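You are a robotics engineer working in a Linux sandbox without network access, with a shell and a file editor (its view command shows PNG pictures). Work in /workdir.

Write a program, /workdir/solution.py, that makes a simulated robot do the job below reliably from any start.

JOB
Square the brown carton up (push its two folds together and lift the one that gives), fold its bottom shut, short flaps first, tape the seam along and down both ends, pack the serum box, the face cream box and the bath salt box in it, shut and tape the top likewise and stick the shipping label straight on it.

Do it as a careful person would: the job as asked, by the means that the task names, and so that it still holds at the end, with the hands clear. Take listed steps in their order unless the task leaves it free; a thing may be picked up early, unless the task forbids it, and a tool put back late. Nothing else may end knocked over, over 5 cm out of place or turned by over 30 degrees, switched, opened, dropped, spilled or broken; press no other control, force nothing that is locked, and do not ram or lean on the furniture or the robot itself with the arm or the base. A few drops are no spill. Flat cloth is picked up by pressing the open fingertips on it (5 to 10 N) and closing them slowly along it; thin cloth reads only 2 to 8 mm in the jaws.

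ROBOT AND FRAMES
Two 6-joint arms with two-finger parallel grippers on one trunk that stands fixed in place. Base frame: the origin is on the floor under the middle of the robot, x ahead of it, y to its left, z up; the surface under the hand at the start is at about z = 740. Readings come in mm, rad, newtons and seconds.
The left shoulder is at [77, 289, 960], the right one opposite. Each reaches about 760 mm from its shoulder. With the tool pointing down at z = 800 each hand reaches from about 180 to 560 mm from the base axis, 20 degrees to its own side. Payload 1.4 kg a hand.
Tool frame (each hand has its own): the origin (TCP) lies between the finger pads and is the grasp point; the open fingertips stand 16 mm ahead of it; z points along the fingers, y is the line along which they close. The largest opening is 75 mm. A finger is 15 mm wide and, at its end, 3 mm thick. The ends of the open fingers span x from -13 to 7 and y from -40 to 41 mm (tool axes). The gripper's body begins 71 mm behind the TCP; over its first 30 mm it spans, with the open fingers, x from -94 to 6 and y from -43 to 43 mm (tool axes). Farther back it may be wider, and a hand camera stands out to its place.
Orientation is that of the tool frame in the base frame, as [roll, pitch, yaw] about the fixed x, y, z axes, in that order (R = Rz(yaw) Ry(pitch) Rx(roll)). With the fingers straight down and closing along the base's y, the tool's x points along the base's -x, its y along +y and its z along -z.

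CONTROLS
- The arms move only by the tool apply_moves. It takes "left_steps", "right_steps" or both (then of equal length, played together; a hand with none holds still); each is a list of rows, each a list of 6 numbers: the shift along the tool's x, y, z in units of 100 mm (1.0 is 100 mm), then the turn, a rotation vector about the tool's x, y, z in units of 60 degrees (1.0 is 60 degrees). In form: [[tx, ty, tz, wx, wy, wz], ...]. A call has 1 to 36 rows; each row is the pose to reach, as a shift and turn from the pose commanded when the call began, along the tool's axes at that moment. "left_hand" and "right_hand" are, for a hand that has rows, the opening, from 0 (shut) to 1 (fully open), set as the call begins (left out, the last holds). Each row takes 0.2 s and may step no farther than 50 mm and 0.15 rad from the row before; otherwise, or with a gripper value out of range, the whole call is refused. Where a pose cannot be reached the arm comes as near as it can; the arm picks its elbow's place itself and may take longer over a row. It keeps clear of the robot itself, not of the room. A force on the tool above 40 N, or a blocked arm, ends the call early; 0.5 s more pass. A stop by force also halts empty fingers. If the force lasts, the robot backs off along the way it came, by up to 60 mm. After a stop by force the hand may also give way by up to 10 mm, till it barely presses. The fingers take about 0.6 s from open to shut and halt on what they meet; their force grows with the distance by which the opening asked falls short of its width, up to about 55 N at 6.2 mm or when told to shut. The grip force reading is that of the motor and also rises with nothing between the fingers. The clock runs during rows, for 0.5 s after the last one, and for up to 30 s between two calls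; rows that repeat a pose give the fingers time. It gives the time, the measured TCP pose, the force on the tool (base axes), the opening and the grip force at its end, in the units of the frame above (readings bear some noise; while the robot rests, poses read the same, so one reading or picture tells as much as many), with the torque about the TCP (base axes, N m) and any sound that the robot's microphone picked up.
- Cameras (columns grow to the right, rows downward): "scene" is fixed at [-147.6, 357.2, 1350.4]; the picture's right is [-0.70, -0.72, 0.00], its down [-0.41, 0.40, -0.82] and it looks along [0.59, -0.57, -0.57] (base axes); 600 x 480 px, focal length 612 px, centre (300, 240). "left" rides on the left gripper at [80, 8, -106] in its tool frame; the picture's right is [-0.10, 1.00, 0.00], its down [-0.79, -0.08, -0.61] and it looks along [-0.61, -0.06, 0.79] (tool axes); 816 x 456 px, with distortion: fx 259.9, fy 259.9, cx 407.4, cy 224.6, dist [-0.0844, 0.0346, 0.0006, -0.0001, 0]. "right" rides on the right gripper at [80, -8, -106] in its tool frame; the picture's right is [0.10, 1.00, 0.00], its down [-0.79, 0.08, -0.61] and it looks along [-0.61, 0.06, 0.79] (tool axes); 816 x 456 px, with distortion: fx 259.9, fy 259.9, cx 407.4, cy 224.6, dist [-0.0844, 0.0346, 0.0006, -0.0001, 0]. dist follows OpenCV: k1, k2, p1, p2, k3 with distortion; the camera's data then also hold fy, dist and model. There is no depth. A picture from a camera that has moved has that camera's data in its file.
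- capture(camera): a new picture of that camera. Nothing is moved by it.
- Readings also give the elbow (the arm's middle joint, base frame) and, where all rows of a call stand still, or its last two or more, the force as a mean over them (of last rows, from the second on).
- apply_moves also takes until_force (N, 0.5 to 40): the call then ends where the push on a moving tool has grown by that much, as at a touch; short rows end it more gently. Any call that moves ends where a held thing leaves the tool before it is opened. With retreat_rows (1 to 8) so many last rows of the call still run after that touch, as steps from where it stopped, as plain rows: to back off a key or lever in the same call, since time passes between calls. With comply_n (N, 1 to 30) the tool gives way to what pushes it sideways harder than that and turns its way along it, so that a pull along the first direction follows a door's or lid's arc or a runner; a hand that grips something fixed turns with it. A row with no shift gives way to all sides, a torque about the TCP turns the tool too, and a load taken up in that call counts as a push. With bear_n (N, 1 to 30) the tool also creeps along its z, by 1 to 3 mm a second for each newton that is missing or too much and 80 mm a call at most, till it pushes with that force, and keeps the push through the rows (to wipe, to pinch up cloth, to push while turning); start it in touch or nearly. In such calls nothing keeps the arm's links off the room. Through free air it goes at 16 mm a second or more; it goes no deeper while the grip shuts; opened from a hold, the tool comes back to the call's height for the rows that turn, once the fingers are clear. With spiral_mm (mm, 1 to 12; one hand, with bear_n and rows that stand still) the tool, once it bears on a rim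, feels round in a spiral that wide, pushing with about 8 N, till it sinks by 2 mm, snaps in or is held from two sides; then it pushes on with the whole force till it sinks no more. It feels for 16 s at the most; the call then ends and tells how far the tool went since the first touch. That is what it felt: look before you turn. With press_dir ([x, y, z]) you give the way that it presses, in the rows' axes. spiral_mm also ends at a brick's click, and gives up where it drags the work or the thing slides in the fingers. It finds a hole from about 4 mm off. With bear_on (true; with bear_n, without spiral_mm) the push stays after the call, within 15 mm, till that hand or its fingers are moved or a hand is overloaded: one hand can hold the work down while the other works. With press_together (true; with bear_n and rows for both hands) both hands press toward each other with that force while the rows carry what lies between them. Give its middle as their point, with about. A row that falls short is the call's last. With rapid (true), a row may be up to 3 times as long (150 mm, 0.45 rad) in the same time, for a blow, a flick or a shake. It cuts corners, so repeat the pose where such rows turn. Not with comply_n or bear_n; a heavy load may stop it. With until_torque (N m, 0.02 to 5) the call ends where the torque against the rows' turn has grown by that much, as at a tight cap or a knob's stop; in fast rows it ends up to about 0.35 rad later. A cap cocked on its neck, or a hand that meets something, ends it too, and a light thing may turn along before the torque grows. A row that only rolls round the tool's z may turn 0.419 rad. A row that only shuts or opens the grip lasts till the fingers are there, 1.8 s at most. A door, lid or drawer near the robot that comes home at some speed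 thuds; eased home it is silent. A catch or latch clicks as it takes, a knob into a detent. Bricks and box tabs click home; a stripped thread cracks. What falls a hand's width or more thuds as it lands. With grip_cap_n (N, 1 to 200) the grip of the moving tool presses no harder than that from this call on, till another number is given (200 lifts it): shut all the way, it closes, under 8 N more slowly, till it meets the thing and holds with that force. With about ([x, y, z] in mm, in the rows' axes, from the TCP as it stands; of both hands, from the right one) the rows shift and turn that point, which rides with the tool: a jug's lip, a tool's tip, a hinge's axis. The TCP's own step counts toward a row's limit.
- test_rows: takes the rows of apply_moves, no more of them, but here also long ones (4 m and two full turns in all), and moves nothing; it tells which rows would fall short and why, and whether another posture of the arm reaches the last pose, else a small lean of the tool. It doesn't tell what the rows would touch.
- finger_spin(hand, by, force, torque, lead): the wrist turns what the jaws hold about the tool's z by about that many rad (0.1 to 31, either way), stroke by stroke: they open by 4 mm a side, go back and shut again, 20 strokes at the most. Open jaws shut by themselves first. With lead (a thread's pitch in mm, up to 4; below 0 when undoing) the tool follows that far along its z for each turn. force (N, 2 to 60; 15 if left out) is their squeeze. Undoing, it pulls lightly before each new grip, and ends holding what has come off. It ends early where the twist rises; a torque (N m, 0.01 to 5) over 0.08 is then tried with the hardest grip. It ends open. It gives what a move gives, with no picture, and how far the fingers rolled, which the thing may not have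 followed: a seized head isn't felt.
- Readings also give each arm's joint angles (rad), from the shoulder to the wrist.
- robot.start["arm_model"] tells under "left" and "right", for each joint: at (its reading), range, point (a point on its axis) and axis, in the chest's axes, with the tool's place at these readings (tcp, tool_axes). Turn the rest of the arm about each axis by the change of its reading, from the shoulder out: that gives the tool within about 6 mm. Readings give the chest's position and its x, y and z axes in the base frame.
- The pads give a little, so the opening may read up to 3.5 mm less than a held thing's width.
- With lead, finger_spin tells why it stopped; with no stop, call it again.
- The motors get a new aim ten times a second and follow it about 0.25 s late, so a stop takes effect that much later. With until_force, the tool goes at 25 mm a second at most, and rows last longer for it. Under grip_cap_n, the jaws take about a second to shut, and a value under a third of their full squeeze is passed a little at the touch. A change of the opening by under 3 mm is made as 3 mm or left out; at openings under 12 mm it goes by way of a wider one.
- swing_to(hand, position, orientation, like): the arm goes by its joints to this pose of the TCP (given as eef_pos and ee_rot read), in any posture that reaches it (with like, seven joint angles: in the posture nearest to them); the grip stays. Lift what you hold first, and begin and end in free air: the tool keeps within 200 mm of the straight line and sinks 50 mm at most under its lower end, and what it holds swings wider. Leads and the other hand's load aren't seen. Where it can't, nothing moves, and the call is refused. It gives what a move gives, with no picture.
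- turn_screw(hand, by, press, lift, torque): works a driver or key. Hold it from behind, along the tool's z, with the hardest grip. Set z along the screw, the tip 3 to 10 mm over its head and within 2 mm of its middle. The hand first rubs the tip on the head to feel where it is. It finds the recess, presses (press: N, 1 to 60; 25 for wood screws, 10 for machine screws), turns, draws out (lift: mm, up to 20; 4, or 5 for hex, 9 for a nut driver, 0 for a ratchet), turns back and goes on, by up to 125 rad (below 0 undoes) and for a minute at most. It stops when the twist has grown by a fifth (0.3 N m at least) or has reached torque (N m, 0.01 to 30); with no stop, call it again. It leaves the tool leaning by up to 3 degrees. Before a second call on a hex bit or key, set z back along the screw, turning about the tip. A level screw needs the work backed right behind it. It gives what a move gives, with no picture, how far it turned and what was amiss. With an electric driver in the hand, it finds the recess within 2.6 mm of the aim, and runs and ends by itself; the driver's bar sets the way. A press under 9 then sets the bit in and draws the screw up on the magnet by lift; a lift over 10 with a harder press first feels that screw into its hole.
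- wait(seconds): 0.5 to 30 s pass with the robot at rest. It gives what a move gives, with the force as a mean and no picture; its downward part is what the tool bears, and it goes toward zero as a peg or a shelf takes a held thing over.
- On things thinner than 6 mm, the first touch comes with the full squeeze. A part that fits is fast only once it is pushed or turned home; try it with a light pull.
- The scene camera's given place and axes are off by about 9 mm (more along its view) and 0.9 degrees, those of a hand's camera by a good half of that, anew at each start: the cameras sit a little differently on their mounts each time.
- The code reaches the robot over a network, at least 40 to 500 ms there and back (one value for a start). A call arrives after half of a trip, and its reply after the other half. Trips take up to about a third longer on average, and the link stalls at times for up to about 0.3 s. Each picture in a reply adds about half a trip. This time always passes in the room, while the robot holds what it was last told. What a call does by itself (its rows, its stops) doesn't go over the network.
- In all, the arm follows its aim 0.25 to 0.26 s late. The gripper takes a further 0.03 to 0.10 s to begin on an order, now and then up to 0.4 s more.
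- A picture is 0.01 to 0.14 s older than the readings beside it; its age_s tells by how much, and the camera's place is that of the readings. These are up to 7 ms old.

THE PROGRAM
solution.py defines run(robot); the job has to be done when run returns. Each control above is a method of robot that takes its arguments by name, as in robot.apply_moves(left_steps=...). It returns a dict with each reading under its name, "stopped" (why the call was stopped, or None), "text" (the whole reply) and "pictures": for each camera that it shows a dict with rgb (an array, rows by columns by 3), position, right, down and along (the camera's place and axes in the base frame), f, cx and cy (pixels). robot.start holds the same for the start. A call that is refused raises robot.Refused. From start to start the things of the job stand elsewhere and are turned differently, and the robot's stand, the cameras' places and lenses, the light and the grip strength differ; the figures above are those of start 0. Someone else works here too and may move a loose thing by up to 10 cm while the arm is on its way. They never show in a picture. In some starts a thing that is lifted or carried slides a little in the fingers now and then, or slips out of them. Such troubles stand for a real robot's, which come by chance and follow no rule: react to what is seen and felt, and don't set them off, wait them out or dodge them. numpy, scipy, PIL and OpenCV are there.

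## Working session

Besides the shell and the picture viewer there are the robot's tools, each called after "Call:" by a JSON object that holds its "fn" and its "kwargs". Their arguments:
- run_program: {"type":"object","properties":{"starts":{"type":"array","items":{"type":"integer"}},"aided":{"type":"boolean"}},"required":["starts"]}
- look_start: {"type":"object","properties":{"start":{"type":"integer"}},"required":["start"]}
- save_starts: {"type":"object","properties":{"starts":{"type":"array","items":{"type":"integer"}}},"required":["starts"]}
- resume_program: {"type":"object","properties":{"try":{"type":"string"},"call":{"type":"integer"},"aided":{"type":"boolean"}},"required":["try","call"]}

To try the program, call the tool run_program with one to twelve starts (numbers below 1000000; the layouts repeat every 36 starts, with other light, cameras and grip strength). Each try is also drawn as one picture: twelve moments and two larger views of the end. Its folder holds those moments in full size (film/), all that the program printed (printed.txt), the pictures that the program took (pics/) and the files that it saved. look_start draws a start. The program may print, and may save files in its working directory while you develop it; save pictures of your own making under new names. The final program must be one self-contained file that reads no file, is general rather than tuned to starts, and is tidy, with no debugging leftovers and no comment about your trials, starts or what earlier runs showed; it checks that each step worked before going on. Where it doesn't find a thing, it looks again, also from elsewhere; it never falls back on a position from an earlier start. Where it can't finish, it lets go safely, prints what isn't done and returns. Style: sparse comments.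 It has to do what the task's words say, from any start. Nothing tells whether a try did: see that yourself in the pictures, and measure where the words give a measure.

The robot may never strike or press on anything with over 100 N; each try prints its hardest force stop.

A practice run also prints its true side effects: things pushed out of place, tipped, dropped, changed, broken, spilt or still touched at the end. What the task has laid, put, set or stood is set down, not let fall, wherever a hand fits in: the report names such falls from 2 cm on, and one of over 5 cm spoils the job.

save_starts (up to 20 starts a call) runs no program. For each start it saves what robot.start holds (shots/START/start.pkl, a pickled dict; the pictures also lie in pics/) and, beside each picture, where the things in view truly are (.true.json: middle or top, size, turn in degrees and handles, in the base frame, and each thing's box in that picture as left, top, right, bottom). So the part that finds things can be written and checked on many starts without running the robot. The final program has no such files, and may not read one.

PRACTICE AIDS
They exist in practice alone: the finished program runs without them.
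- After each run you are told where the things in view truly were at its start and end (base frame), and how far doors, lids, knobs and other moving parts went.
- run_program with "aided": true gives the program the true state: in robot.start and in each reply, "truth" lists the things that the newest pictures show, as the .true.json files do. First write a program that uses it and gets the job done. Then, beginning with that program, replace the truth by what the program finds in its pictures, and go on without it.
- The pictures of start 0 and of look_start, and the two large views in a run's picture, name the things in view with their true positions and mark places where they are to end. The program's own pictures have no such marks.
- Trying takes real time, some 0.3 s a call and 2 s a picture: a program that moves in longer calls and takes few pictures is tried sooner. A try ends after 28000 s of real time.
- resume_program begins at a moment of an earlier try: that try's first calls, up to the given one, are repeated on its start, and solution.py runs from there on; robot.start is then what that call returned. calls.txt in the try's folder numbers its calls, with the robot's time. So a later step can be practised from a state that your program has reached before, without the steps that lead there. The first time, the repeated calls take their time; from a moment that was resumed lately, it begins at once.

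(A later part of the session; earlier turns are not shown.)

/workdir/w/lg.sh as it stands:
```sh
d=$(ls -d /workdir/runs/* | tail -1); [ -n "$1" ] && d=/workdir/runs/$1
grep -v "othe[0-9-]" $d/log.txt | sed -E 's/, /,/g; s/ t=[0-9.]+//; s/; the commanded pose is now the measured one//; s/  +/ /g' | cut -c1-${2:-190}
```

Call:
{"fn": "run_program", "kwargs": {"starts": [0,1,4,9,17,23,30,32], "aided": true}}

```text
start 0: the program ran to its end; ended at 591 s after 245 calls; force stops 0; side effects: none; picture: runs/080_start0/film.png
truly, at the start (base frame, mm): serum box middle [303.0, 140.0, 759.0], turned 93.0 degrees; brown carton inside top [438.0, -170.0, 818.0], turned -131.0 degrees; face cream box middle [441.0, 138.0, 760.0], turned -84.0 degrees; bath salt box middle [458.0, 38.0, 756.0], turned -47.0 degrees; shipping label middle [581.0, 53.0, 815.0], turned -98.0 degrees; brown carton back bottom flap middle [306.0, -254.0, 751.0], turned to 0.0 degrees (shut 90.0, open 0.0); brown carton right bottom flap middle [286.0, -283.0, 744.0], turned to -0.0 degrees (shut 90.0, open 0.0); brown carton back wall middle [373.0, -313.0, 751.0], turned to 178.0 degrees (shut 90.0, open 0.0); brown carton front bottom flap middle [404.0, -141.0, 742.0], turned to 0.0 degrees (shut 90.0, open 0.0); brown carton left bottom flap middle [430.0, -117.0, 748.0], turned to 0.0 degrees (shut 90.0, open 0.0); brown carton back top flap middle [440.0, -371.0, 751.0], turned to 0.0 degrees (shut 90.0, open 0.0); brown carton left wall middle [494.0, -173.0, 748.0], turned to 2.0 degrees (shut 90.0, open 0.0); brown carton front top flap middle [538.0, -258.0, 742.0], turned to 0.0 degrees (shut 90.0, open 0.0); label feeder middle [606.0, 49.0, 777.0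], turned -98.0 degrees; brown carton left top flap middle [558.0, -228.0, 748.0], turned to 0.0 degrees (shut 90.0, open 0.0); pink pyjama shorts middle [671.0, 284.0, 781.0], its own corners (two of the hem, then the upper outer ends) [[627.0, 299.0, 745.0], [635.0, 188.0, 746.0], [748.0, 184.0, 745.0], [770.0, 313.0, 747.0]], the middle of its top edge [699.0, 218.0, 745.0], 17% lying open
truly, at the end (base frame, mm): brown carton middle [415.0, -235.0, 866.0], turned -57.0 degrees; serum box middle [303.0, 140.0, 759.0], turned 93.0 degrees; brown carton inside top [480.0, -193.0, 911.0], turned -57.0 degrees; face cream box middle [441.0, 138.0, 760.0], turned -84.0 degrees; bath salt box middle [346.0, 39.0, 756.0], turned -149.0 degrees; shipping label middle [581.0, 53.0, 815.0], turned -98.0 degrees; brown carton front bottom flap middle [447.0, -214.0, 917.0], turned to 90.4 degrees (shut 90.0, open 0.0); brown carton right bottom flap middle [523.0, -257.0, 911.0], turned to 93.3 degrees (shut 90.0, open 0.0); brown carton front top flap middle [415.0, -235.0, 778.0], turned to -0.9 degrees (shut 90.0, open 0.0); brown carton right wall middle [542.0, -290.0, 866.0], turned to 87.4 degrees (shut 90.0, open 0.0); brown carton left bottom flap middle [441.0, -135.0, 910.0], turned to 94.5 degrees (shut 90.0, open 0.0); brown carton back bottom flap middle [516.0, -178.0, 917.0], turned to 90.4 degrees (shut 90.0, open 0.0); brown carton right top flap middle [542.0, -290.0, 782.0], turned to -0.0 degrees (shut 90.0, open 0.0); brown carton left wall middle [421.0, -102.0, 866.0], turned to 87.4 degrees (shut 90.0, open 0.0); brown carton back wall middle [548.0, -157.0, 866.0], turned to 92.6 degrees (shut 90.0, open 0.0); brown carton left top flap middle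 [421.0, -101.0, 782.0], turned to -0.9 degrees (shut 90.0, open 0.0)
truly, parts that move: brown carton back bottom flap turns from 90 (shut) to 0 (open) degrees: 0 at the start, -27.5 to 90.4 on the way, 90.4 at the end; brown carton right bottom flap turns from 90 (shut) to 0 (open) degrees: -0 at the start, -0 to 161.3 on the way, 93.3 at the end; brown carton back wall turns from 90 (shut) to 0 (open) degrees: 178 at the start, 45 to 178 on the way, 92.6 at the end; brown carton front bottom flap turns from 90 (shut) to 0 (open) degrees: 0 at the start, -22.8 to 90.4 on the way, 90.4 at the end; brown carton left bottom flap turns from 90 (shut) to 0 (open) degrees: 0 at the start, -4.9 to 162.8 on the way, 94.5 at the end; brown carton back top flap turns from 90 (shut) to 0 (open) degrees: 0 at the start, -0.5 to 7.4 on the way, 2 at the end; brown carton left wall turns from 90 (shut) to 0 (open) degrees: 2 at the start, 2 to 135 on the way, 87.4 at the end; brown carton front top flap turns from 90 (shut) to 0 (open) degrees: 0 at the start, -1.2 to 8.6 on the way, -0.9 at the end
calls 245 t 590.7 truth used | 1 | RETRY the hand cannot get there | RETRY the hand cannot get there | RETRY a pose is out of reach | taping its bottom failed: it did not work in several tries | not done: taping its bottom, turning it upright, packing the boxes, fo

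start 1: the program ran to its end; ended at 757 s after 284 calls; force stops 1, the hardest at 40 N; side effects: none; picture: runs/080_start1/film.png
truly, at the start (base frame, mm): brown carton middle [495.0, -163.0, 742.0], turned -113.0 degrees; serum box middle [397.0, 130.0, 759.0], turned 49.0 degrees; brown carton inside top [454.0, -146.0, 818.0], turned -113.0 degrees; face cream box middle [464.0, 243.0, 760.0], turned -100.0 degrees; bath salt box middle [500.0, 99.0, 756.0], turned 76.0 degrees; shipping label middle [662.0, 141.0, 815.0], turned -75.0 degrees; brown carton back bottom flap middle [356.0, -267.0, 751.0], turned to 0.0 degrees (shut 90.0, open 0.0); brown carton front bottom flap middle [413.0, -129.0, 742.0], turned to 0.0 degrees (shut 90.0, open 0.0); brown carton right bottom flap middle [346.0, -301.0, 744.0], turned to -0.0 degrees (shut 90.0, open 0.0); brown carton left bottom flap middle [430.0, -98.0, 748.0], turned to 0.0 degrees (shut 90.0, open 0.0); brown carton back wall middle [438.0, -301.0, 751.0], turned to 178.0 degrees (shut 90.0, open 0.0); brown carton left wall middle [509.0, -131.0, 748.0], turned to 2.0 degrees (shut 90.0, open 0.0); brown carton back top flap middle [520.0, -335.0, 751.0], turned to 0.0 degrees (shut 90.0, open 0.0); brown carton front top flap middle [577.0, -197.0, 742.0], turned to 0.0 degrees (shut 90.0, open 0.0); brown carton left top flap middle [587.0, -163.0, 748.0], turned to 0.0 degrees (shut 90.0, open 0.0); red tape gun middle [493.0, -529.0, 769.0], turned 16.0 degrees
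truly, at the end (base frame, mm): brown carton middle [415.0, -250.0, 866.0], turned -56.0 degrees; serum box middle [397.0, 130.0, 759.0], turned 49.0 degrees; brown carton inside top [479.0, -207.0, 911.0], turned -56.0 degrees; face cream box middle [464.0, 243.0, 760.0], turned -100.0 degrees; bath salt box middle [343.0, 212.0, 756.0], turned -119.0 degrees; shipping label middle [662.0, 141.0, 815.0], turned -75.0 degrees; brown carton front bottom flap middle [447.0, -228.0, 917.0], turned to 90.4 degrees (shut 90.0, open 0.0); brown carton right bottom flap middle [522.0, -269.0, 912.0], turned to 91.4 degrees (shut 90.0, open 0.0); brown carton front top flap middle [415.0, -250.0, 778.0], turned to -0.4 degrees (shut 90.0, open 0.0); brown carton right wall middle [542.0, -301.0, 866.0], turned to 88.5 degrees (shut 90.0, open 0.0); brown carton left bottom flap middle [438.0, -148.0, 912.0], turned to 92.6 degrees (shut 90.0, open 0.0); brown carton back bottom flap middle [513.0, -188.0, 917.0], turned to 90.4 degrees (shut 90.0, open 0.0); brown carton left wall middle [418.0, -115.0, 866.0], turned to 88.5 degrees (shut 90.0, open 0.0); brown carton right top flap middle [542.0, -301.0, 782.0], turned to -0.0 degrees (shut 90.0, open 0.0); red tape gun middle [489.0, -529.0, 769.0], turned 17.0 degrees; brown carton back wall middle [545.0, -167.0, 866.0], turned to 91.5 degrees (shut 90.0, open 0.0)
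truly, parts that move: brown carton back bottom flap turns from 90 (shut) to 0 (open) degrees: 0 at the start, -37.3 to 90.4 on the way, 90.4 at the end; brown carton front bottom flap turns from 90 (shut) to 0 (open) degrees: 0 at the start, -19.5 to 90.4 on the way, 90.4 at the end; brown carton right bottom flap turns from 90 (shut) to 0 (open) degrees: -0 at the start, -0 to 159.7 on the way, 91.4 at the end; brown carton left bottom flap turns from 90 (shut) to 0 (open) degrees: 0 at the start, 0 to 165.5 on the way, 92.6 at the end; brown carton back wall turns from 90 (shut) to 0 (open) degrees: 178 at the start, 45 to 178 on the way, 91.5 at the end; brown carton left wall turns from 90 (shut) to 0 (open) degrees: 2 at the start, 2 to 135 on the way, 88.5 at the end; brown carton back top flap turns from 90 (shut) to 0 (open) degrees: 0 at the start, -1.4 to 3.4 on the way, 1.9 at the end; brown carton front top flap turns from 90 (shut) to 0 (open) degrees: 0 at the start, -1.5 to 2.2 on the way, -0.4 at the end
calls 284 t 756.5 truth used | 5 | RETRY a pose is out of reach | RETRY a pose is out of reach | RETRY a pose is out of reach | taping its bottom failed: it did not work in several tries | not done: taping its bottom, turning it upright, packing the boxes, fo

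start 4: the program ran to its end; ended at 350 s after 146 calls; force stops 1, the hardest at 40 N; side effects: none; picture: runs/080_start4/film.png
truly, at the start (base frame, mm): brown carton middle [407.0, -317.0, 742.0], turned -90.0 degrees; serum box middle [255.0, -20.0, 759.0], turned -150.0 degrees; brown carton inside top [362.0, -317.0, 818.0], turned -90.0 degrees; face cream box middle [351.0, 81.0, 760.0], turned -93.0 degrees; bath salt box middle [383.0, -69.0, 756.0], turned -45.0 degrees; shipping label middle [523.0, -61.0, 815.0], turned -92.0 degrees; brown carton left bottom flap middle [322.0, -282.0, 748.0], turned to 0.0 degrees (shut 90.0, open 0.0); brown carton front bottom flap middle [318.0, -317.0, 742.0], turned to 0.0 degrees (shut 90.0, open 0.0); brown carton left wall middle [407.0, -282.0, 748.0], turned to 2.0 degrees (shut 90.0, open 0.0); brown carton back bottom flap middle [319.0, -467.0, 751.0], turned to 0.0 degrees (shut 90.0, open 0.0); brown carton left top flap middle [492.0, -282.0, 748.0], turned to 0.0 degrees (shut 90.0, open 0.0); brown carton front top flap middle [496.0, -317.0, 742.0], turned to 0.0 degrees (shut 90.0, open 0.0); brown carton back wall middle [407.0, -467.0, 751.0], turned to 178.0 degrees (shut 90.0, open 0.0); brown carton right bottom flap middle [323.0, -502.0, 744.0], turned to -0.0 degrees (shut 90.0, open 0.0); face oil bottle middle [600.0, 455.0, 777.0], turned -90.0 degrees; brown carton right wall middle [408.0, -502.0, 744.0], turned to 2.0 degrees (shut 90.0, open 0.0)
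truly, at the end (base frame, mm): brown carton middle [425.0, -315.0, 742.0], turned -77.0 degrees; serum box middle [255.0, -20.0, 759.0], turned -150.0 degrees; brown carton inside top [381.0, -325.0, 818.0], turned -77.0 degrees; face cream box middle [351.0, 81.0, 760.0], turned -93.0 degrees; bath salt box middle [370.0, -36.0, 756.0], turned -119.0 degrees; shipping label middle [523.0, -61.0, 815.0], turned -92.0 degrees; brown carton front bottom flap middle [338.0, -336.0, 742.0], turned to 0.1 degrees (shut 90.0, open 0.0); brown carton left bottom flap middle [334.0, -301.0, 748.0], turned to 0.3 degrees (shut 90.0, open 0.0); brown carton back bottom flap middle [373.0, -482.0, 751.0], turned to 0.5 degrees (shut 90.0, open 0.0); brown carton left wall middle [417.0, -281.0, 748.0], turned to 2.0 degrees (shut 90.0, open 0.0); brown carton back wall middle [460.0, -461.0, 751.0], turned to 178.0 degrees (shut 90.0, open 0.0); brown carton right wall middle [468.0, -495.0, 744.0], turned to 2.0 degrees (shut 90.0, open 0.0); brown carton left top flap middle [499.0, -261.0, 748.0], turned to 0.2 degrees (shut 90.0, open 0.0); brown carton front top flap middle [511.0, -295.0, 742.0], turned to 0.1 degrees (shut 90.0, open 0.0); brown carton back top flap middle [546.0, -440.0, 751.0], turned to 0.5 degrees (shut 90.0, open 0.0); brown carton right top flap middle [550.0, -475.0, 744.0], turned to -0.1 degrees (shut 90.0, open 0.0)
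truly, parts that move: brown carton left bottom flap turns from 90 (shut) to 0 (open) degrees: 0 at the start, 0 to 0.3 on the way, 0.3 at the end; brown carton front bottom flap turns from 90 (shut) to 0 (open) degrees: 0 at the start, 0 to 0.1 on the way, 0.1 at the end; brown carton left wall turns from 90 (shut) to 0 (open) degrees: 2 at the start, 2 to 2 on the way, 2 at the end; brown carton back bottom flap turns from 90 (shut) to 0 (open) degrees: 0 at the start, 0 to 0.5 on the way, 0.5 at the end; brown carton left top flap turns from 90 (shut) to 0 (open) degrees: 0 at the start, 0 to 0.2 on the way, 0.2 at the end; brown carton front top flap turns from 90 (shut) to 0 (open) degrees: 0 at the start, -0.1 to 0.1 on the way, 0.1 at the end; brown carton back wall turns from 90 (shut) to 0 (open) degrees: 178 at the start, 178 to 178 on the way, 178 at the end; brown carton right bottom flap turns from 90 (shut) to 0 (open) degrees: -0 at the start, -0.1 to -0 on the way, -0.1 at the end
calls 146 t 349.9 truth used | 0 | MOVED the flat carton has moved | RETRY stopped in row 4 (left hand): the force on the tool passed its l | squaring the carton up failed: it did not work in several tries | RETRY a pose is out of reach | not done: squaring the carton up, folding its bottom shut, taping its

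start 9: the program ran to its end; ended at 589 s after 239 calls; force stops 1, the hardest at 40 N; side effects: none; picture: runs/080_start9/film.png
truly, at the start (base frame, mm): serum box middle [347.0, 237.0, 759.0], turned -84.0 degrees; brown carton inside top [475.0, -135.0, 818.0], turned -79.0 degrees; face cream box middle [484.0, 285.0, 760.0], turned -66.0 degrees; bath salt box middle [449.0, 166.0, 756.0], turned 58.0 degrees; shipping label middle [617.0, 127.0, 815.0], turned -56.0 degrees; brown carton left bottom flap middle [429.0, -109.0, 748.0], turned to 0.0 degrees (shut 90.0, open 0.0); brown carton front bottom flap middle [432.0, -144.0, 742.0], turned to 0.0 degrees (shut 90.0, open 0.0); brown carton left wall middle [512.0, -92.0, 748.0], turned to 2.0 degrees (shut 90.0, open 0.0); brown carton back bottom flap middle [460.0, -291.0, 751.0], turned to 0.0 degrees (shut 90.0, open 0.0); brown carton right bottom flap middle [471.0, -325.0, 744.0], turned to -0.0 degrees (shut 90.0, open 0.0); brown carton back wall middle [548.0, -274.0, 751.0], turned to 178.0 degrees (shut 90.0, open 0.0); brown carton left top flap middle [595.0, -76.0, 748.0], turned to 0.0 degrees (shut 90.0, open 0.0); brown carton front top flap middle [606.0, -110.0, 742.0], turned to 0.0 degrees (shut 90.0, open 0.0); label feeder middle [639.0, 141.0, 777.0], turned -56.0 degrees; brown carton back top flap middle [635.0, -257.0, 751.0], turned to 0.0 degrees (shut 90.0, open 0.0)
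truly, at the end (base frame, mm): brown carton middle [365.0, -255.0, 866.0], turned -61.0 degrees; serum box middle [347.0, 237.0, 759.0], turned -84.0 degrees; brown carton inside top [432.0, -217.0, 911.0], turned -61.0 degrees; face cream box middle [484.0, 285.0, 760.0], turned -66.0 degrees; bath salt box middle [449.0, 166.0, 756.0], turned 58.0 degrees; shipping label middle [617.0, 127.0, 815.0], turned -56.0 degrees; brown carton front bottom flap middle [389.0, -241.0, 943.0], turned to 46.5 degrees (shut 90.0, open 0.0); brown carton right bottom flap middle [471.0, -284.0, 913.0], turned to 90.4 degrees (shut 90.0, open 0.0); brown carton right wall middle [488.0, -318.0, 866.0], turned to 87.5 degrees (shut 90.0, open 0.0); brown carton front top flap middle [366.0, -254.0, 778.0], turned to 1.5 degrees (shut 90.0, open 0.0); brown carton left bottom flap middle [396.0, -156.0, 911.0], turned to 93.3 degrees (shut 90.0, open 0.0); brown carton back bottom flap middle [478.0, -199.0, 943.0], turned to 46.3 degrees (shut 90.0, open 0.0); brown carton right top flap middle [488.0, -318.0, 782.0], turned to -0.0 degrees (shut 90.0, open 0.0); brown carton left wall middle [379.0, -122.0, 866.0], turned to 87.5 degrees (shut 90.0, open 0.0); brown carton back wall middle [502.0, -186.0, 866.0], turned to 92.5 degrees (shut 90.0, open 0.0); brown carton left top flap middle [379.0, -123.0, 782.0], turned to 1.3 degrees (shut 90.0, open 0.0)
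truly, parts that move: brown carton left bottom flap turns from 90 (shut) to 0 (open) degrees: 0 at the start, -5.8 to 168.5 on the way, 93.3 at the end; brown carton front bottom flap turns from 90 (shut) to 0 (open) degrees: 0 at the start, -23.7 to 81.4 on the way, 46.5 at the end; brown carton left wall turns from 90 (shut) to 0 (open) degrees: 2 at the start, 2 to 135 on the way, 87.5 at the end; brown carton back bottom flap turns from 90 (shut) to 0 (open) degrees: 0 at the start, -33.6 to 81.1 on the way, 46.3 at the end; brown carton right bottom flap turns from 90 (shut) to 0 (open) degrees: -0 at the start, -0 to 163.8 on the way, 90.4 at the end; brown carton back wall turns from 90 (shut) to 0 (open) degrees: 178 at the start, 45 to 178 on the way, 92.5 at the end; brown carton left top flap turns from 90 (shut) to 0 (open) degrees: 0 at the start, 0 to 3.3 on the way, 1.3 at the end; brown carton front top flap turns from 90 (shut) to 0 (open) degrees: 0 at the start, -2.4 to 1.9 on the way, 1.5 at the end
calls 239 t 588.9 truth used | 1 | RETRY the flaps do not go down | RETRY the flaps do not go down | RETRY the flaps do not go down | taping its bottom failed: it did not work in several tries | not done: taping its bottom, turning it upright, packing the boxes, fo

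start 17: the program ran to its end; ended at 592 s after 221 calls; force stops 0; side effects: none; picture: runs/080_start17/film.png
truly, at the start (base frame, mm): brown carton middle [457.0, -237.0, 742.0], turned -59.0 degrees; serum box middle [391.0, 189.0, 759.0], turned 104.0 degrees; brown carton inside top [419.0, -260.0, 818.0], turned -59.0 degrees; face cream box middle [471.0, 187.0, 760.0], turned -85.0 degrees; bath salt box middle [507.0, 77.0, 756.0], turned 80.0 degrees; shipping label middle [635.0, 59.0, 815.0], turned -66.0 degrees; brown carton left bottom flap middle [366.0, -251.0, 748.0], turned to 0.0 degrees (shut 90.0, open 0.0); brown carton front bottom flap middle [381.0, -283.0, 742.0], turned to 0.0 degrees (shut 90.0, open 0.0); brown carton left wall middle [439.0, -207.0, 748.0], turned to 2.0 degrees (shut 90.0, open 0.0); brown carton left top flap middle [511.0, -163.0, 748.0], turned to 0.0 degrees (shut 90.0, open 0.0); brown carton back bottom flap middle [458.0, -412.0, 751.0], turned to 0.0 degrees (shut 90.0, open 0.0); brown carton front top flap middle [533.0, -191.0, 742.0], turned to 0.0 degrees (shut 90.0, open 0.0); brown carton back wall middle [534.0, -366.0, 751.0], turned to 178.0 degrees (shut 90.0, open 0.0); brown carton back top flap middle [610.0, -320.0, 751.0], turned to 0.0 degrees (shut 90.0, open 0.0)
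truly, at the end (base frame, mm): brown carton middle [401.0, -235.0, 866.0], turned -61.0 degrees; serum box middle [391.0, 189.0, 759.0], turned 104.0 degrees; brown carton inside top [469.0, -198.0, 911.0], turned -61.0 degrees; face cream box middle [471.0, 187.0, 760.0], turned -85.0 degrees; bath salt box middle [507.0, 77.0, 756.0], turned 80.0 degrees; shipping label middle [635.0, 59.0, 815.0], turned -66.0 degrees; brown carton front bottom flap middle [435.0, -216.0, 917.0], turned to 90.5 degrees (shut 90.0, open 0.0); brown carton right bottom flap middle [507.0, -265.0, 908.0], turned to 98.2 degrees (shut 90.0, open 0.0); brown carton right wall middle [524.0, -299.0, 866.0], turned to 87.4 degrees (shut 90.0, open 0.0); brown carton front top flap middle [401.0, -235.0, 778.0], turned to -0.9 degrees (shut 90.0, open 0.0); brown carton left bottom flap middle [433.0, -137.0, 908.0], turned to 97.6 degrees (shut 90.0, open 0.0); brown carton back bottom flap middle [506.0, -185.0, 917.0], turned to 90.5 degrees (shut 90.0, open 0.0); brown carton right top flap middle [524.0, -299.0, 782.0], turned to -0.0 degrees (shut 90.0, open 0.0); brown carton left wall middle [416.0, -103.0, 866.0], turned to 87.4 degrees (shut 90.0, open 0.0); brown carton back wall middle [539.0, -166.0, 866.0], turned to 92.6 degrees (shut 90.0, open 0.0); brown carton left top flap middle [417.0, -103.0, 782.0], turned to 1.2 degrees (shut 90.0, open 0.0)
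truly, parts that move: brown carton left bottom flap turns from 90 (shut) to 0 (open) degrees: 0 at the start, 0 to 164.7 on the way, 97.6 at the end; brown carton front bottom flap turns from 90 (shut) to 0 (open) degrees: 0 at the start, -25.1 to 90.5 on the way, 90.5 at the end; brown carton left wall turns from 90 (shut) to 0 (open) degrees: 2 at the start, 2 to 135 on the way, 87.4 at the end; brown carton left top flap turns from 90 (shut) to 0 (open) degrees: 0 at the start, 0 to 3.8 on the way, 1.2 at the end; brown carton back bottom flap turns from 90 (shut) to 0 (open) degrees: 0 at the start, -26.7 to 90.6 on the way, 90.5 at the end; brown carton front top flap turns from 90 (shut) to 0 (open) degrees: 0 at the start, -2 to 2.9 on the way, -0.9 at the end; brown carton back wall turns from 90 (shut) to 0 (open) degrees: 178 at the start, 45 to 178 on the way, 92.6 at the end; brown carton back top flap turns from 90 (shut) to 0 (open) degrees: 0 at the start, 0 to 4.2 on the way, 2 at the end
calls 221 t 592.3 truth used | 3 | RETRY the hand cannot get there | RETRY the hand cannot get there | RETRY the hand cannot get there | taping its bottom failed: it did not work in several tries | not done: taping its bottom, turning it upright, packing the boxes, fo

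start 23: the program ran to its end; ended at 582 s after 247 calls; force stops 1, the hardest at 40 N; side effects: none; picture: runs/080_start23/film.png
truly, at the start (base frame, mm): brown carton middle [335.0, -254.0, 742.0], turned -57.0 degrees; serum box middle [238.0, 44.0, 759.0], turned -89.0 degrees; brown carton inside top [298.0, -278.0, 818.0], turned -57.0 degrees; face cream box middle [399.0, 90.0, 760.0], turned -87.0 degrees; bath salt box middle [406.0, -37.0, 756.0], turned 45.0 degrees; shipping label middle [530.0, -1.0, 815.0], turned -69.0 degrees; brown carton left wall middle [316.0, -225.0, 748.0], turned to 2.0 degrees (shut 90.0, open 0.0); brown carton back wall middle [416.0, -380.0, 751.0], turned to 178.0 degrees (shut 90.0, open 0.0); brown carton front bottom flap middle [260.0, -302.0, 742.0], turned to 0.0 degrees (shut 90.0, open 0.0); brown carton front top flap middle [410.0, -206.0, 742.0], turned to 0.0 degrees (shut 90.0, open 0.0); brown carton left bottom flap middle [245.0, -271.0, 748.0], turned to 0.0 degrees (shut 90.0, open 0.0); brown carton left top flap middle [387.0, -179.0, 748.0], turned to 0.0 degrees (shut 90.0, open 0.0); brown carton back bottom flap middle [341.0, -428.0, 751.0], turned to 0.0 degrees (shut 90.0, open 0.0); brown carton back top flap middle [491.0, -332.0, 751.0], turned to 0.0 degrees (shut 90.0, open 0.0); face oil bottle middle [600.0, 455.0, 777.0], turned -90.0 degrees; wrapped face soap middle [595.0, 540.0, 759.0], turned -90.0 degrees
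truly, at the end (base frame, mm): brown carton middle [394.0, -276.0, 866.0], turned -62.0 degrees; serum box middle [238.0, 44.0, 759.0], turned -89.0 degrees; brown carton inside top [461.0, -240.0, 911.0], turned -62.0 degrees; face cream box middle [399.0, 90.0, 760.0], turned -87.0 degrees; bath salt box middle [346.0, -15.0, 756.0], turned 180.0 degrees; shipping label middle [530.0, -1.0, 815.0], turned -69.0 degrees; brown carton front bottom flap middle [419.0, -263.0, 943.0], turned to 47.9 degrees (shut 90.0, open 0.0); red tape gun middle [296.0, -377.0, 789.0], turned 99.0 degrees; brown carton right bottom flap middle [499.0, -306.0, 912.0], turned to 91.7 degrees (shut 90.0, open 0.0); brown carton left bottom flap middle [427.0, -178.0, 913.0], turned to 90.4 degrees (shut 90.0, open 0.0); brown carton front top flap middle [394.0, -276.0, 778.0], turned to -0.1 degrees (shut 90.0, open 0.0); brown carton right wall middle [516.0, -340.0, 866.0], turned to 87.6 degrees (shut 90.0, open 0.0); brown carton back bottom flap middle [508.0, -221.0, 944.0], turned to 44.6 degrees (shut 90.0, open 0.0); brown carton left wall middle [410.0, -144.0, 866.0], turned to 87.6 degrees (shut 90.0, open 0.0); brown carton right top flap middle [516.0, -341.0, 782.0], turned to -0.0 degrees (shut 90.0, open 0.0); brown carton back wall middle [532.0, -208.0, 866.0], turned to 92.4 degrees (shut 90.0, open 0.0)
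truly, parts that move: brown carton left wall turns from 90 (shut) to 0 (open) degrees: 2 at the start, 2 to 135 on the way, 87.6 at the end; brown carton back wall turns from 90 (shut) to 0 (open) degrees: 178 at the start, 45 to 178 on the way, 92.4 at the end; brown carton front bottom flap turns from 90 (shut) to 0 (open) degrees: 0 at the start, -23.6 to 82.1 on the way, 47.9 at the end; brown carton front top flap turns from 90 (shut) to 0 (open) degrees: 0 at the start, -0.3 to 2.1 on the way, -0.1 at the end; brown carton left bottom flap turns from 90 (shut) to 0 (open) degrees: 0 at the start, 0 to 159.9 on the way, 90.4 at the end; brown carton left top flap turns from 90 (shut) to 0 (open) degrees: 0 at the start, 0 to 4 on the way, 1.2 at the end; brown carton back bottom flap turns from 90 (shut) to 0 (open) degrees: 0 at the start, -25.5 to 81.1 on the way, 44.6 at the end; brown carton back top flap turns from 90 (shut) to 0 (open) degrees: 0 at the start, -0.3 to 2 on the way, 2 at the end
calls 247 t 582.3 truth used | 7 | RETRY the gun is not in the hand | RETRY the gun is not in the hand | RETRY the gun is not in the hand | putting the tape gun back failed: it did not work in several tries | not done: taping its bottom, turning it upright, packing the boxes, fo

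start 30: the program ran to its end; ended at 624 s after 259 calls; force stops 0; side effects: none; picture: runs/080_start30/film.png
truly, at the start (base frame, mm): brown carton middle [394.0, -6.0, 742.0], turned -91.0 degrees; serum box middle [321.0, 291.0, 759.0], turned 89.0 degrees; brown carton inside top [350.0, -5.0, 818.0], turned -91.0 degrees; face cream box middle [415.0, 295.0, 760.0], turned -89.0 degrees; bath salt box middle [412.0, 183.0, 756.0], turned 152.0 degrees; shipping label middle [576.0, 180.0, 815.0], turned -110.0 degrees; brown carton front bottom flap middle [305.0, -4.0, 742.0], turned to 0.0 degrees (shut 90.0, open 0.0); brown carton left bottom flap middle [310.0, 31.0, 748.0], turned to 0.0 degrees (shut 90.0, open 0.0); brown carton back bottom flap middle [302.0, -154.0, 751.0], turned to 0.0 degrees (shut 90.0, open 0.0); brown carton right bottom flap middle [305.0, -189.0, 744.0], turned to -0.0 degrees (shut 90.0, open 0.0); brown carton left wall middle [395.0, 29.0, 748.0], turned to 2.0 degrees (shut 90.0, open 0.0); brown carton back wall middle [391.0, -156.0, 751.0], turned to 178.0 degrees (shut 90.0, open 0.0); brown carton right wall middle [390.0, -191.0, 744.0], turned to 2.0 degrees (shut 90.0, open 0.0); brown carton front top flap middle [483.0, -8.0, 742.0], turned to 0.0 degrees (shut 90.0, open 0.0); brown carton left top flap middle [480.0, 27.0, 748.0], turned to 0.0 degrees (shut 90.0, open 0.0); brown carton back top flap middle [480.0, -158.0, 751.0], turned to 0.0 degrees (shut 90.0, open 0.0)
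truly, at the end (base frame, mm): brown carton middle [390.0, -251.0, 866.0], turned -56.0 degrees; serum box middle [321.0, 291.0, 759.0], turned 89.0 degrees; brown carton inside top [454.0, -209.0, 911.0], turned -56.0 degrees; face cream box middle [415.0, 295.0, 760.0], turned -89.0 degrees; bath salt box middle [420.0, 407.0, 756.0], turned -178.0 degrees; shipping label middle [576.0, 180.0, 815.0], turned -110.0 degrees; brown carton front bottom flap middle [422.0, -230.0, 917.0], turned to 90.5 degrees (shut 90.0, open 0.0); brown carton right bottom flap middle [498.0, -272.0, 910.0], turned to 95.4 degrees (shut 90.0, open 0.0); brown carton front top flap middle [390.0, -251.0, 778.0], turned to 0.1 degrees (shut 90.0, open 0.0); brown carton right wall middle [518.0, -304.0, 866.0], turned to 88.0 degrees (shut 90.0, open 0.0); brown carton left bottom flap middle [414.0, -150.0, 910.0], turned to 94.3 degrees (shut 90.0, open 0.0); brown carton back bottom flap middle [489.0, -191.0, 917.0], turned to 90.5 degrees (shut 90.0, open 0.0); brown carton left wall middle [394.0, -118.0, 866.0], turned to 88.0 degrees (shut 90.0, open 0.0); brown carton right top flap middle [518.0, -304.0, 782.0], turned to -0.0 degrees (shut 90.0, open 0.0); red tape gun middle [501.0, -475.0, 769.0], turned 19.0 degrees; brown carton back wall middle [521.0, -170.0, 866.0], turned to 92.0 degrees (shut 90.0, open 0.0)
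truly, parts that move: brown carton front bottom flap turns from 90 (shut) to 0 (open) degrees: 0 at the start, -24.3 to 90.5 on the way, 90.5 at the end; brown carton left bottom flap turns from 90 (shut) to 0 (open) degrees: 0 at the start, 0 to 160.7 on the way, 94.3 at the end; brown carton back bottom flap turns from 90 (shut) to 0 (open) degrees: 0 at the start, -28.8 to 90.5 on the way, 90.5 at the end; brown carton right bottom flap turns from 90 (shut) to 0 (open) degrees: -0 at the start, -0 to 162.3 on the way, 95.4 at the end; brown carton left wall turns from 90 (shut) to 0 (open) degrees: 2 at the start, 2 to 135 on the way, 88 at the end; brown carton back wall turns from 90 (shut) to 0 (open) degrees: 178 at the start, 45 to 178 on the way, 92 at the end; brown carton right wall turns from 90 (shut) to 0 (open) degrees: 2 at the start, 2 to 135 on the way, 88 at the end; brown carton front top flap turns from 90 (shut) to 0 (open) degrees: 0 at the start, -0.3 to 5.9 on the way, 0.1 at the end
calls 259 t 624.3 truth used | 5 | RETRY a pose is out of reach | RETRY a pose is out of reach | RETRY a pose is out of reach | taping its bottom failed: it did not work in several tries | not done: taping its bottom, turning it upright, packing the boxes, fo

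start 32: the program ran to its end; ended at 1194 s after 519 calls; force stops 1, the hardest at 40 N; side effects: none; picture: runs/080_start32/film.png
truly, at the start (base frame, mm): serum box middle [446.0, 137.0, 759.0], turned -79.0 degrees; brown carton inside top [510.0, -87.0, 818.0], turned -108.0 degrees; face cream box middle [520.0, 235.0, 760.0], turned -90.0 degrees; bath salt box middle [552.0, 143.0, 756.0], turned -25.0 degrees; shipping label middle [649.0, 160.0, 815.0], turned -90.0 degrees; brown carton back bottom flap middle [422.0, -216.0, 751.0], turned to 0.0 degrees (shut 90.0, open 0.0); brown carton front bottom flap middle [468.0, -73.0, 742.0], turned to 0.0 degrees (shut 90.0, open 0.0); brown carton left bottom flap middle [482.0, -41.0, 748.0], turned to 0.0 degrees (shut 90.0, open 0.0); brown carton right bottom flap middle [415.0, -251.0, 744.0], turned to -0.0 degrees (shut 90.0, open 0.0); brown carton back wall middle [506.0, -243.0, 751.0], turned to 178.0 degrees (shut 90.0, open 0.0); brown carton left wall middle [563.0, -67.0, 748.0], turned to 2.0 degrees (shut 90.0, open 0.0); brown carton right wall middle [496.0, -277.0, 744.0], turned to 2.0 degrees (shut 90.0, open 0.0); brown carton back top flap middle [591.0, -270.0, 751.0], turned to 0.0 degrees (shut 90.0, open 0.0); label feeder middle [675.0, 160.0, 777.0], turned -90.0 degrees; brown carton front top flap middle [637.0, -127.0, 742.0], turned to 0.0 degrees (shut 90.0, open 0.0); brown carton left top flap middle [644.0, -93.0, 748.0], turned to 0.0 degrees (shut 90.0, open 0.0)
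truly, at the end (base frame, mm): brown carton middle [543.0, -161.0, 792.0], turned -58.0 degrees; face cream box middle [466.0, -209.0, 764.0], turned -148.0 degrees; bath salt box middle [511.0, -169.0, 762.0], turned 122.0 degrees; shipping label middle [649.0, 160.0, 815.0], turned -90.0 degrees; brown carton back top flap middle [429.0, -235.0, 877.0], turned to 28.5 degrees (shut 90.0, open 0.0); brown carton back wall middle [414.0, -245.0, 792.0], turned to 91.6 degrees (shut 90.0, open 0.0); brown carton right top flap middle [516.0, -266.0, 839.0], turned to 90.2 degrees (shut 90.0, open 0.0); brown carton left top flap middle [440.0, -139.0, 838.0], turned to 92.5 degrees (shut 90.0, open 0.0); brown carton right wall middle [537.0, -298.0, 792.0], turned to 88.4 degrees (shut 90.0, open 0.0); brown carton front top flap middle [521.0, -174.0, 871.0], turned to 42.4 degrees (shut 90.0, open 0.0); brown carton back bottom flap middle [446.0, -225.0, 742.0], turned to 90.0 degrees (shut 90.0, open 0.0); brown carton right bottom flap middle [516.0, -266.0, 745.0], turned to 89.7 degrees (shut 90.0, open 0.0); brown carton left wall middle [419.0, -108.0, 792.0], turned to 88.4 degrees (shut 90.0, open 0.0); red tape gun middle [535.0, -520.0, 769.0], turned -2.0 degrees
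truly, parts that move: brown carton back bottom flap turns from 90 (shut) to 0 (open) degrees: 0 at the start, -28.3 to 90.5 on the way, 90 at the end; brown carton front bottom flap turns from 90 (shut) to 0 (open) degrees: 0 at the start, -24.3 to 90.5 on the way, 90 at the end; brown carton left bottom flap turns from 90 (shut) to 0 (open) degrees: 0 at the start, 0 to 164.6 on the way, 89.7 at the end; brown carton right bottom flap turns from 90 (shut) to 0 (open) degrees: -0 at the start, -0 to 161.7 on the way, 89.7 at the end; brown carton back wall turns from 90 (shut) to 0 (open) degrees: 178 at the start, 45 to 178 on the way, 91.6 at the end; brown carton left wall turns from 90 (shut) to 0 (open) degrees: 2 at the start, 2 to 135 on the way, 88.4 at the end; brown carton right wall turns from 90 (shut) to 0 (open) degrees: 2 at the start, 2 to 135 on the way, 88.4 at the end; brown carton back top flap turns from 90 (shut) to 0 (open) degrees: 0 at the start, -43.7 to 51.7 on the way, 28.5 at the end
calls 519 t 1194.1 truth used | 8 | RETRY a pose is out of reach | RETRY stopped in row 1 (right hand): the held thing left the tool; the | RETRY the face cream box does not go down | folding its top shut failed: it did not work in several tries | not done: folding its top shut, taping its top, sticking the label on
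```

```bash
cd /workdir; bash w/lg.sh 080_start0 170 | sed -n '/taping its bottom/,$p' | head -60
```

```text
[145] real=764 cpu=114 ===== taping its bottom
[147] spot gun 50 [325,-752,10] err [3,-3,0] [0.63,33.0,0.47]
[149] gun gripped | l p=[298,379,980] e=[-2,-1,0]/1 W=[0,0,0] o=0.0 | r p=[283,-780,770] e=[9,-2,8]/1 W=[0,-1,-1] o=21.8
 way left l:reac2.1,trun8.0,gun1.9,room6.8
[152] confirm [-1,0,-1] 0.79 52 true [-4,0,0]
[154] held | l p=[423,-132,931] e=[-5,1,-4]/1 W=[0,0,-14] o=27.2 | r p=[285,-785,853] e=[11,-7,11]/2 W=[-1,0,0] o=21.8
[156] up roller 71 3 7 beta 92
[157] over roller 42 -12 5 beta 88
 RETRY the tape does not take
[168] track Carton [466,-201,-60,3,94,94,52,54] err [3,-1,0,0,0,0,-1,1] 0.72 163 2
[170] spot gun 50 [327,-762,9] err [3,-2,1] [0.63,41.0,0.51]
[172] gun gripped | l p=[299,380,980] e=[-1,0,0]/0 W=[0,0,0] o=0.0 | r p=[283,-791,769] e=[8,-4,7]/1 W=[0,-1,-1] o=21.8
 way left l:reac2.1,trun8.0,gun1.9,room6.8
[175] confirm [-1,2,0] 0.81 55 true [-3,1,0]
[177] held | l p=[421,-130,932] e=[-6,4,-3]/2 W=[1,-1,-15] o=26.1 | r p=[286,-793,855] e=[11,-5,13]/2 W=[0,0,-1] o=21.8
[179] up roller 73 5 7 beta 91
 # 180 heard: rip
[180] over roller 42 -11 5 beta 88
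 way left l:reac3.1,trun8.0,gun-0.2,slop2.4,room5.0
 RETRY the hand cannot get there
 # 184 heard: snap
[191] track Carton [464,-200,-59,3,94,94,87,88] err [2,-1,0,1,0,0,-4,-2] 0.65 163 4
[193] spot gun 50 [323,-770,10] err [4,-4,1] [0.64,40.0,0.48]
[195] gun gripped | l p=[299,380,980] e=[-1,0,0]/0 W=[0,0,0] o=0.0 | r p=[280,-798,770] e=[9,-2,8]/1 W=[0,-1,-1] o=21.8
 way left l:reac2.3,trun8.0,gun1.9,room6.8
[198] confirm [1,0,0] 0.68 55 true [-2,1,0]
[200] held | l p=[413,-124,932] e=[-12,10,-3]/3 W=[2,-3,-16] o=26.3 | r p=[283,-804,868] e=[11,-8,26]/3 W=[3,-1,-2] o=21.8
[202] up roller 74 6 6 beta 91
 # 203 heard: rip
[203] over roller 41 -12 4 beta 89
 way left l:reac3.4,trun8.0,gun-0.1,slop2.4,room5.1
 RETRY the hand cannot get there
 # 207 heard: snap
[214] track Carton [468,-203,-59,2,94,94,87,88] err [3,0,0,0,0,0,-4,-2] 0.65 162 4
[216] spot gun 50 [319,-779,10] err [4,-4,1] [0.65,40.0,0.47]
[218] gun gripped | l p=[298,380,980] e=[-2,0,0]/0 W=[0,0,0] o=0.0 | r p=[277,-809,770] e=[10,-4,8]/1 W=[1,-2,-2] o=21.8
 # 219 right hand out of reach,approached as far as the arm can: row 5 (row 5: the arm can't take that pose from this posture; short by 19.0 mm and 0.0 rad)
 RETRY a pose is out of reach
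[231] track Carton [467,-203,-59,3,94,94,87,88] err [3,1,0,0,0,0,-4,-2] 0.69 161 4
taping its bottom failed: it did not work in several tries
[231] real=1188 cpu=146 ===== letting go
[233] real=1201 cpu=146 ===== setting the box down
[233] real=1201 cpu=146 ===== laying the tape gun down
[233] real=1201 cpu=146 ===== putting the tape gun back
 way right r:reac2.9,trun8.0,room10.0
[235] spot gun 50 [313,-780,10] err [4,-4,1] [0.67,34.0,0.87]
[237] gun gripped | l p=[300,379,980] e=[0,-1,0]/0 W=[0,0,0] o=14.0 | r p=[264,-807,768] e=[2,0,6]/0 W=[0,-2,-2] o=22.0
[244] spot gun 50 [418,-676,-21] err [2,-4,1] [0.65,38.0,0.8]
[244] real=1233 cpu=146 ===== clearing the hands
not done: taping its bottom,turning it upright,packing the boxes,folding its top shut,taping its top,sticking the label on
```

```bash
cd /workdir; for s in 1 30 17 9 23; do echo "== $s"; bash w/lg.sh 080_start$s 150 | sed -n '/= taping its bottom/,$p' | grep -v "way right" | head -17; done
```

```text
== 1
[145] real=758 cpu=113 ===== taping its bottom
[148] spot gun 50 [348,-617,30] err [2,-5,1] [0.74,46.0,0.47]
[150] gun gripped | l p=[299,379,980] e=[-1,-1,0]/0 W=[0,0,0] o=0.0 | r p=[312,-661,766] e=[2,-1,4]/1 W=[0,0,-1] o=21.8
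 way left l:reac1.3,trun7.8,gun1.9,room7.1
[153] confirm [-1,3,0] 0.9 55 true [0,3,0]
[155] held | l p=[410,-151,930] e=[-8,1,-5]/2 W=[1,0,-14] o=27.2 | r p=[314,-661,849] e=[5,-1,7]/1 W=[0,0,0] o=21.8
[157] up roller 114 10 11 beta 85
 # 158 heard: rip
[158] over roller 44 -6 13 beta 87
 way left l:reac2.7,trun8.0,gun0.3,slop2.1,room6.8
 # 162 right hand out of reach,approached as far as the arm can: row 32 (row 32: the arm would meet the other arm; short by 6.0 mm and 0.017 rad) hear
 RETRY a pose is out of reach
 # 167 heard: snap
[174] track Carton [463,-215,-56,3,91,88,82,86] err [3,-3,1,2,-1,-3,-9,-4] 0.55 151 4
[177] track Carton [464,-214,-57,1,89,88,84,70] err [3,-2,0,0,-3,-3,-7,-20] 0.51 367 4
 TRUTH USED
[179] spot gun 50 [353,-621,30] err [3,-4,1] [0.71,44.0,0.46]
== 30
[133] real=648 cpu=92 ===== taping its bottom
[135] spot gun 50 [327,-560,30] err [1,-3,1] [0.71,42.0,0.36]
[137] gun gripped | l p=[300,379,980] e=[0,-1,0]/0 W=[0,0,0] o=0.0 | r p=[290,-603,767] e=[2,0,5]/1 W=[1,0,-2] o=21.8
 way left l:reac2.7,trun7.4,gun1.9,room7.1
[140] confirm [-1,1,0] 0.85 55 true [0,0,0]
[142] held | l p=[405,-134,930] e=[-4,2,-5]/1 W=[0,0,-14] o=26.6 | r p=[292,-603,851] e=[4,0,9]/1 W=[1,0,-1] o=21.8
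 # 144 heard: rip,rip
[144] up roller 99 6 10 beta 87
 # 145 heard: rip
[145] over roller 44 -6 9 beta 87
 way left l:reac3.5,trun8.0,gun0.3,slop2.4,room7.2
 # 149 right hand out of reach,approached as far as the arm can: row 34 (row 34: the arm would meet the other arm; short by 12.0 mm and 0.017 rad) hea
 RETRY a pose is out of reach
 # 154 heard: snap
[161] track Carton [454,-202,-57,2,94,95,71,87] err [2,-1,-1,0,0,-1,-19,-4] 0.57 159 4
 TRUTH USED
[163] spot gun 50 [324,-558,31] err [0,-3,1] [0.69,36.0,0.33]
== 17
[115] real=656 cpu=86 ===== taping its bottom
[117] spot gun 50 [373,-689,18] err [5,-4,1] [0.65,37.0,0.37]
[119] gun gripped | l p=[299,379,980] e=[-1,-1,0]/0 W=[0,0,0] o=0.0 | r p=[331,-726,770] e=[6,-4,8]/1 W=[1,0,-2] o=21.8
 way left l:reac2.8,trun8.0,gun1.9,room7.1
[122] confirm [-1,2,0] 0.84 54 true [-3,0,0]
[124] held | l p=[413,-131,932] e=[-8,2,-3]/1 W=[0,0,-14] o=26.8 | r p=[332,-724,852] e=[7,-2,10]/1 W=[0,0,0] o=21.8
 # 126 heard: rip
[126] up roller 106 10 11 beta 86
 # 127 heard: rip,rip
[127] over roller 45 -7 9 beta 87
 way left l:reac3.4,trun8.0,gun-0.3,slop2.3,room6.9
 RETRY the hand cannot get there
 # 131 heard: snap
[138] track Carton [458,-200,-62,2,70,82,87,88] err [1,-1,0,0,-28,-14,-4,-2] 0.73 146 2
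 TRUTH USED
[140] spot gun 50 [377,-693,18] err [6,-2,1] [0.68,44.0,0.36]
[142] gun gripped | l p=[298,380,979] e=[-2,0,-1]/0 W=[0,0,0] o=0.0 | r p=[336,-728,768] e=[6,-2,6]/1 W=[0,0,-1] o=21.8
== 9
[143] real=766 cpu=101 ===== taping its bottom
[145] spot gun 50 [356,-568,30] err [4,-6,1] [0.7,41.0,0.36]
[147] gun gripped | l p=[297,380,976] e=[-3,0,-4]/1 W=[0,-1,3] o=0.0 | r p=[317,-609,760] e=[0,2,-2]/0 W=[-1,0,1] o=21.8
 way left l:reac3.2,trun7.2,gun1.9,room7.1
[150] confirm [-4,-4,-1] 0.51 52 true [-4,-15,5]
[152] held | l p=[403,-116,928] e=[2,17,-7]/5 W=[-1,-3,-14] o=26.2 | r p=[318,-608,845] e=[1,2,3]/1 W=[0,0,0] o=21.8
 # 153 stopped in row 13 (left hand): the held thing left the tool
 RETRY stopped in row 13 (left hand): the held thing left the tool
[165] track Carton [428,-219,-57,2,93,91,47,36] err [2,-3,0,0,0,0,1,-1] 0.73 175 1
[167] spot gun 50 [352,-570,31] err [3,-7,1] [0.71,42.0,0.34]
[169] gun gripped | l p=[320,358,949] e=[20,-22,-31]/18 W=[-24,15,23] o=0.0 | r p=[313,-612,761] e=[0,0,-1]/0 W=[0,0,1] o=21.8
 way left l:reac3.2,trun6.5,gun1.9,room7.1
[172] confirm [1,-3,0] 0.83 31 true [-2,3,0]
[174] held | l p=[395,-146,961] e=[10,7,26]/5 W=[1,-6,-20] o=26.0 | r p=[315,-611,844] e=[2,1,2]/0 W=[0,0,0] o=21.8
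 RETRY the flaps do not go down
 # 177 the right forearm leant on something,up to 5 N
[185] track Carton [427,-218,-56,2,91,89,48,46] err [0,-2,1,0,-3,-1,2,0] 0.65 181 4
== 23
[151] real=744 cpu=88 ===== taping its bottom
[153] spot gun 50 [324,-723,10] err [4,-5,0] [0.65,44.0,0.47]
[155] gun gripped | l p=[298,379,980] e=[-2,-1,0]/0 W=[0,0,0] o=0.0 | r p=[283,-750,768] e=[10,-1,6]/1 W=[-1,-1,-1] o=21.7
 way left l:reac3.7,trun7.6,gun1.9,room6.0
[158] confirm [-3,1,-1] 0.88 57 true [-2,0,0]
 # 159 stopped in row 7 (left hand): the arm was blocked (hand on something outside)
 RETRY stopped in row 7 (left hand): the arm was blocked (hand on something outside)
[171] track Carton [449,-252,-63,3,90,90,46,43] err [0,0,0,1,0,-1,-2,0] 0.63 172 4
[173] spot gun 50 [330,-725,9] err [15,-5,-1] [0.53,32.0,0.27]
[175] gun gripped | l p=[299,380,980] e=[-1,0,0]/0 W=[0,0,0] o=0.0 | r p=[265,-755,754] e=[-13,-5,-8]/3 W=[3,0,1] o=21.7
 way left l:reac3.7,trun7.7,gun1.9,room6.0
[178] confirm [-1,2,0] 0.92 55 true [0,0,0]
 # 179 stopped in row 7 (left hand): the arm was blocked (hand on something outside)
 RETRY stopped in row 7 (left hand): the arm was blocked (hand on something outside)
[191] track Carton [449,-251,-65,2,91,91,46,44] err [-1,-1,0,0,1,-1,-2,-1] 0.56 165 4
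[194] track Carton [452,-248,-64,3,90,90,45,45] err [2,1,1,1,-1,-2,-3,1] 0.56 333 4
[196] spot gun 50 [319,-735,-1] err [34,-299,-102] [0.26,24.0,0.04]
```

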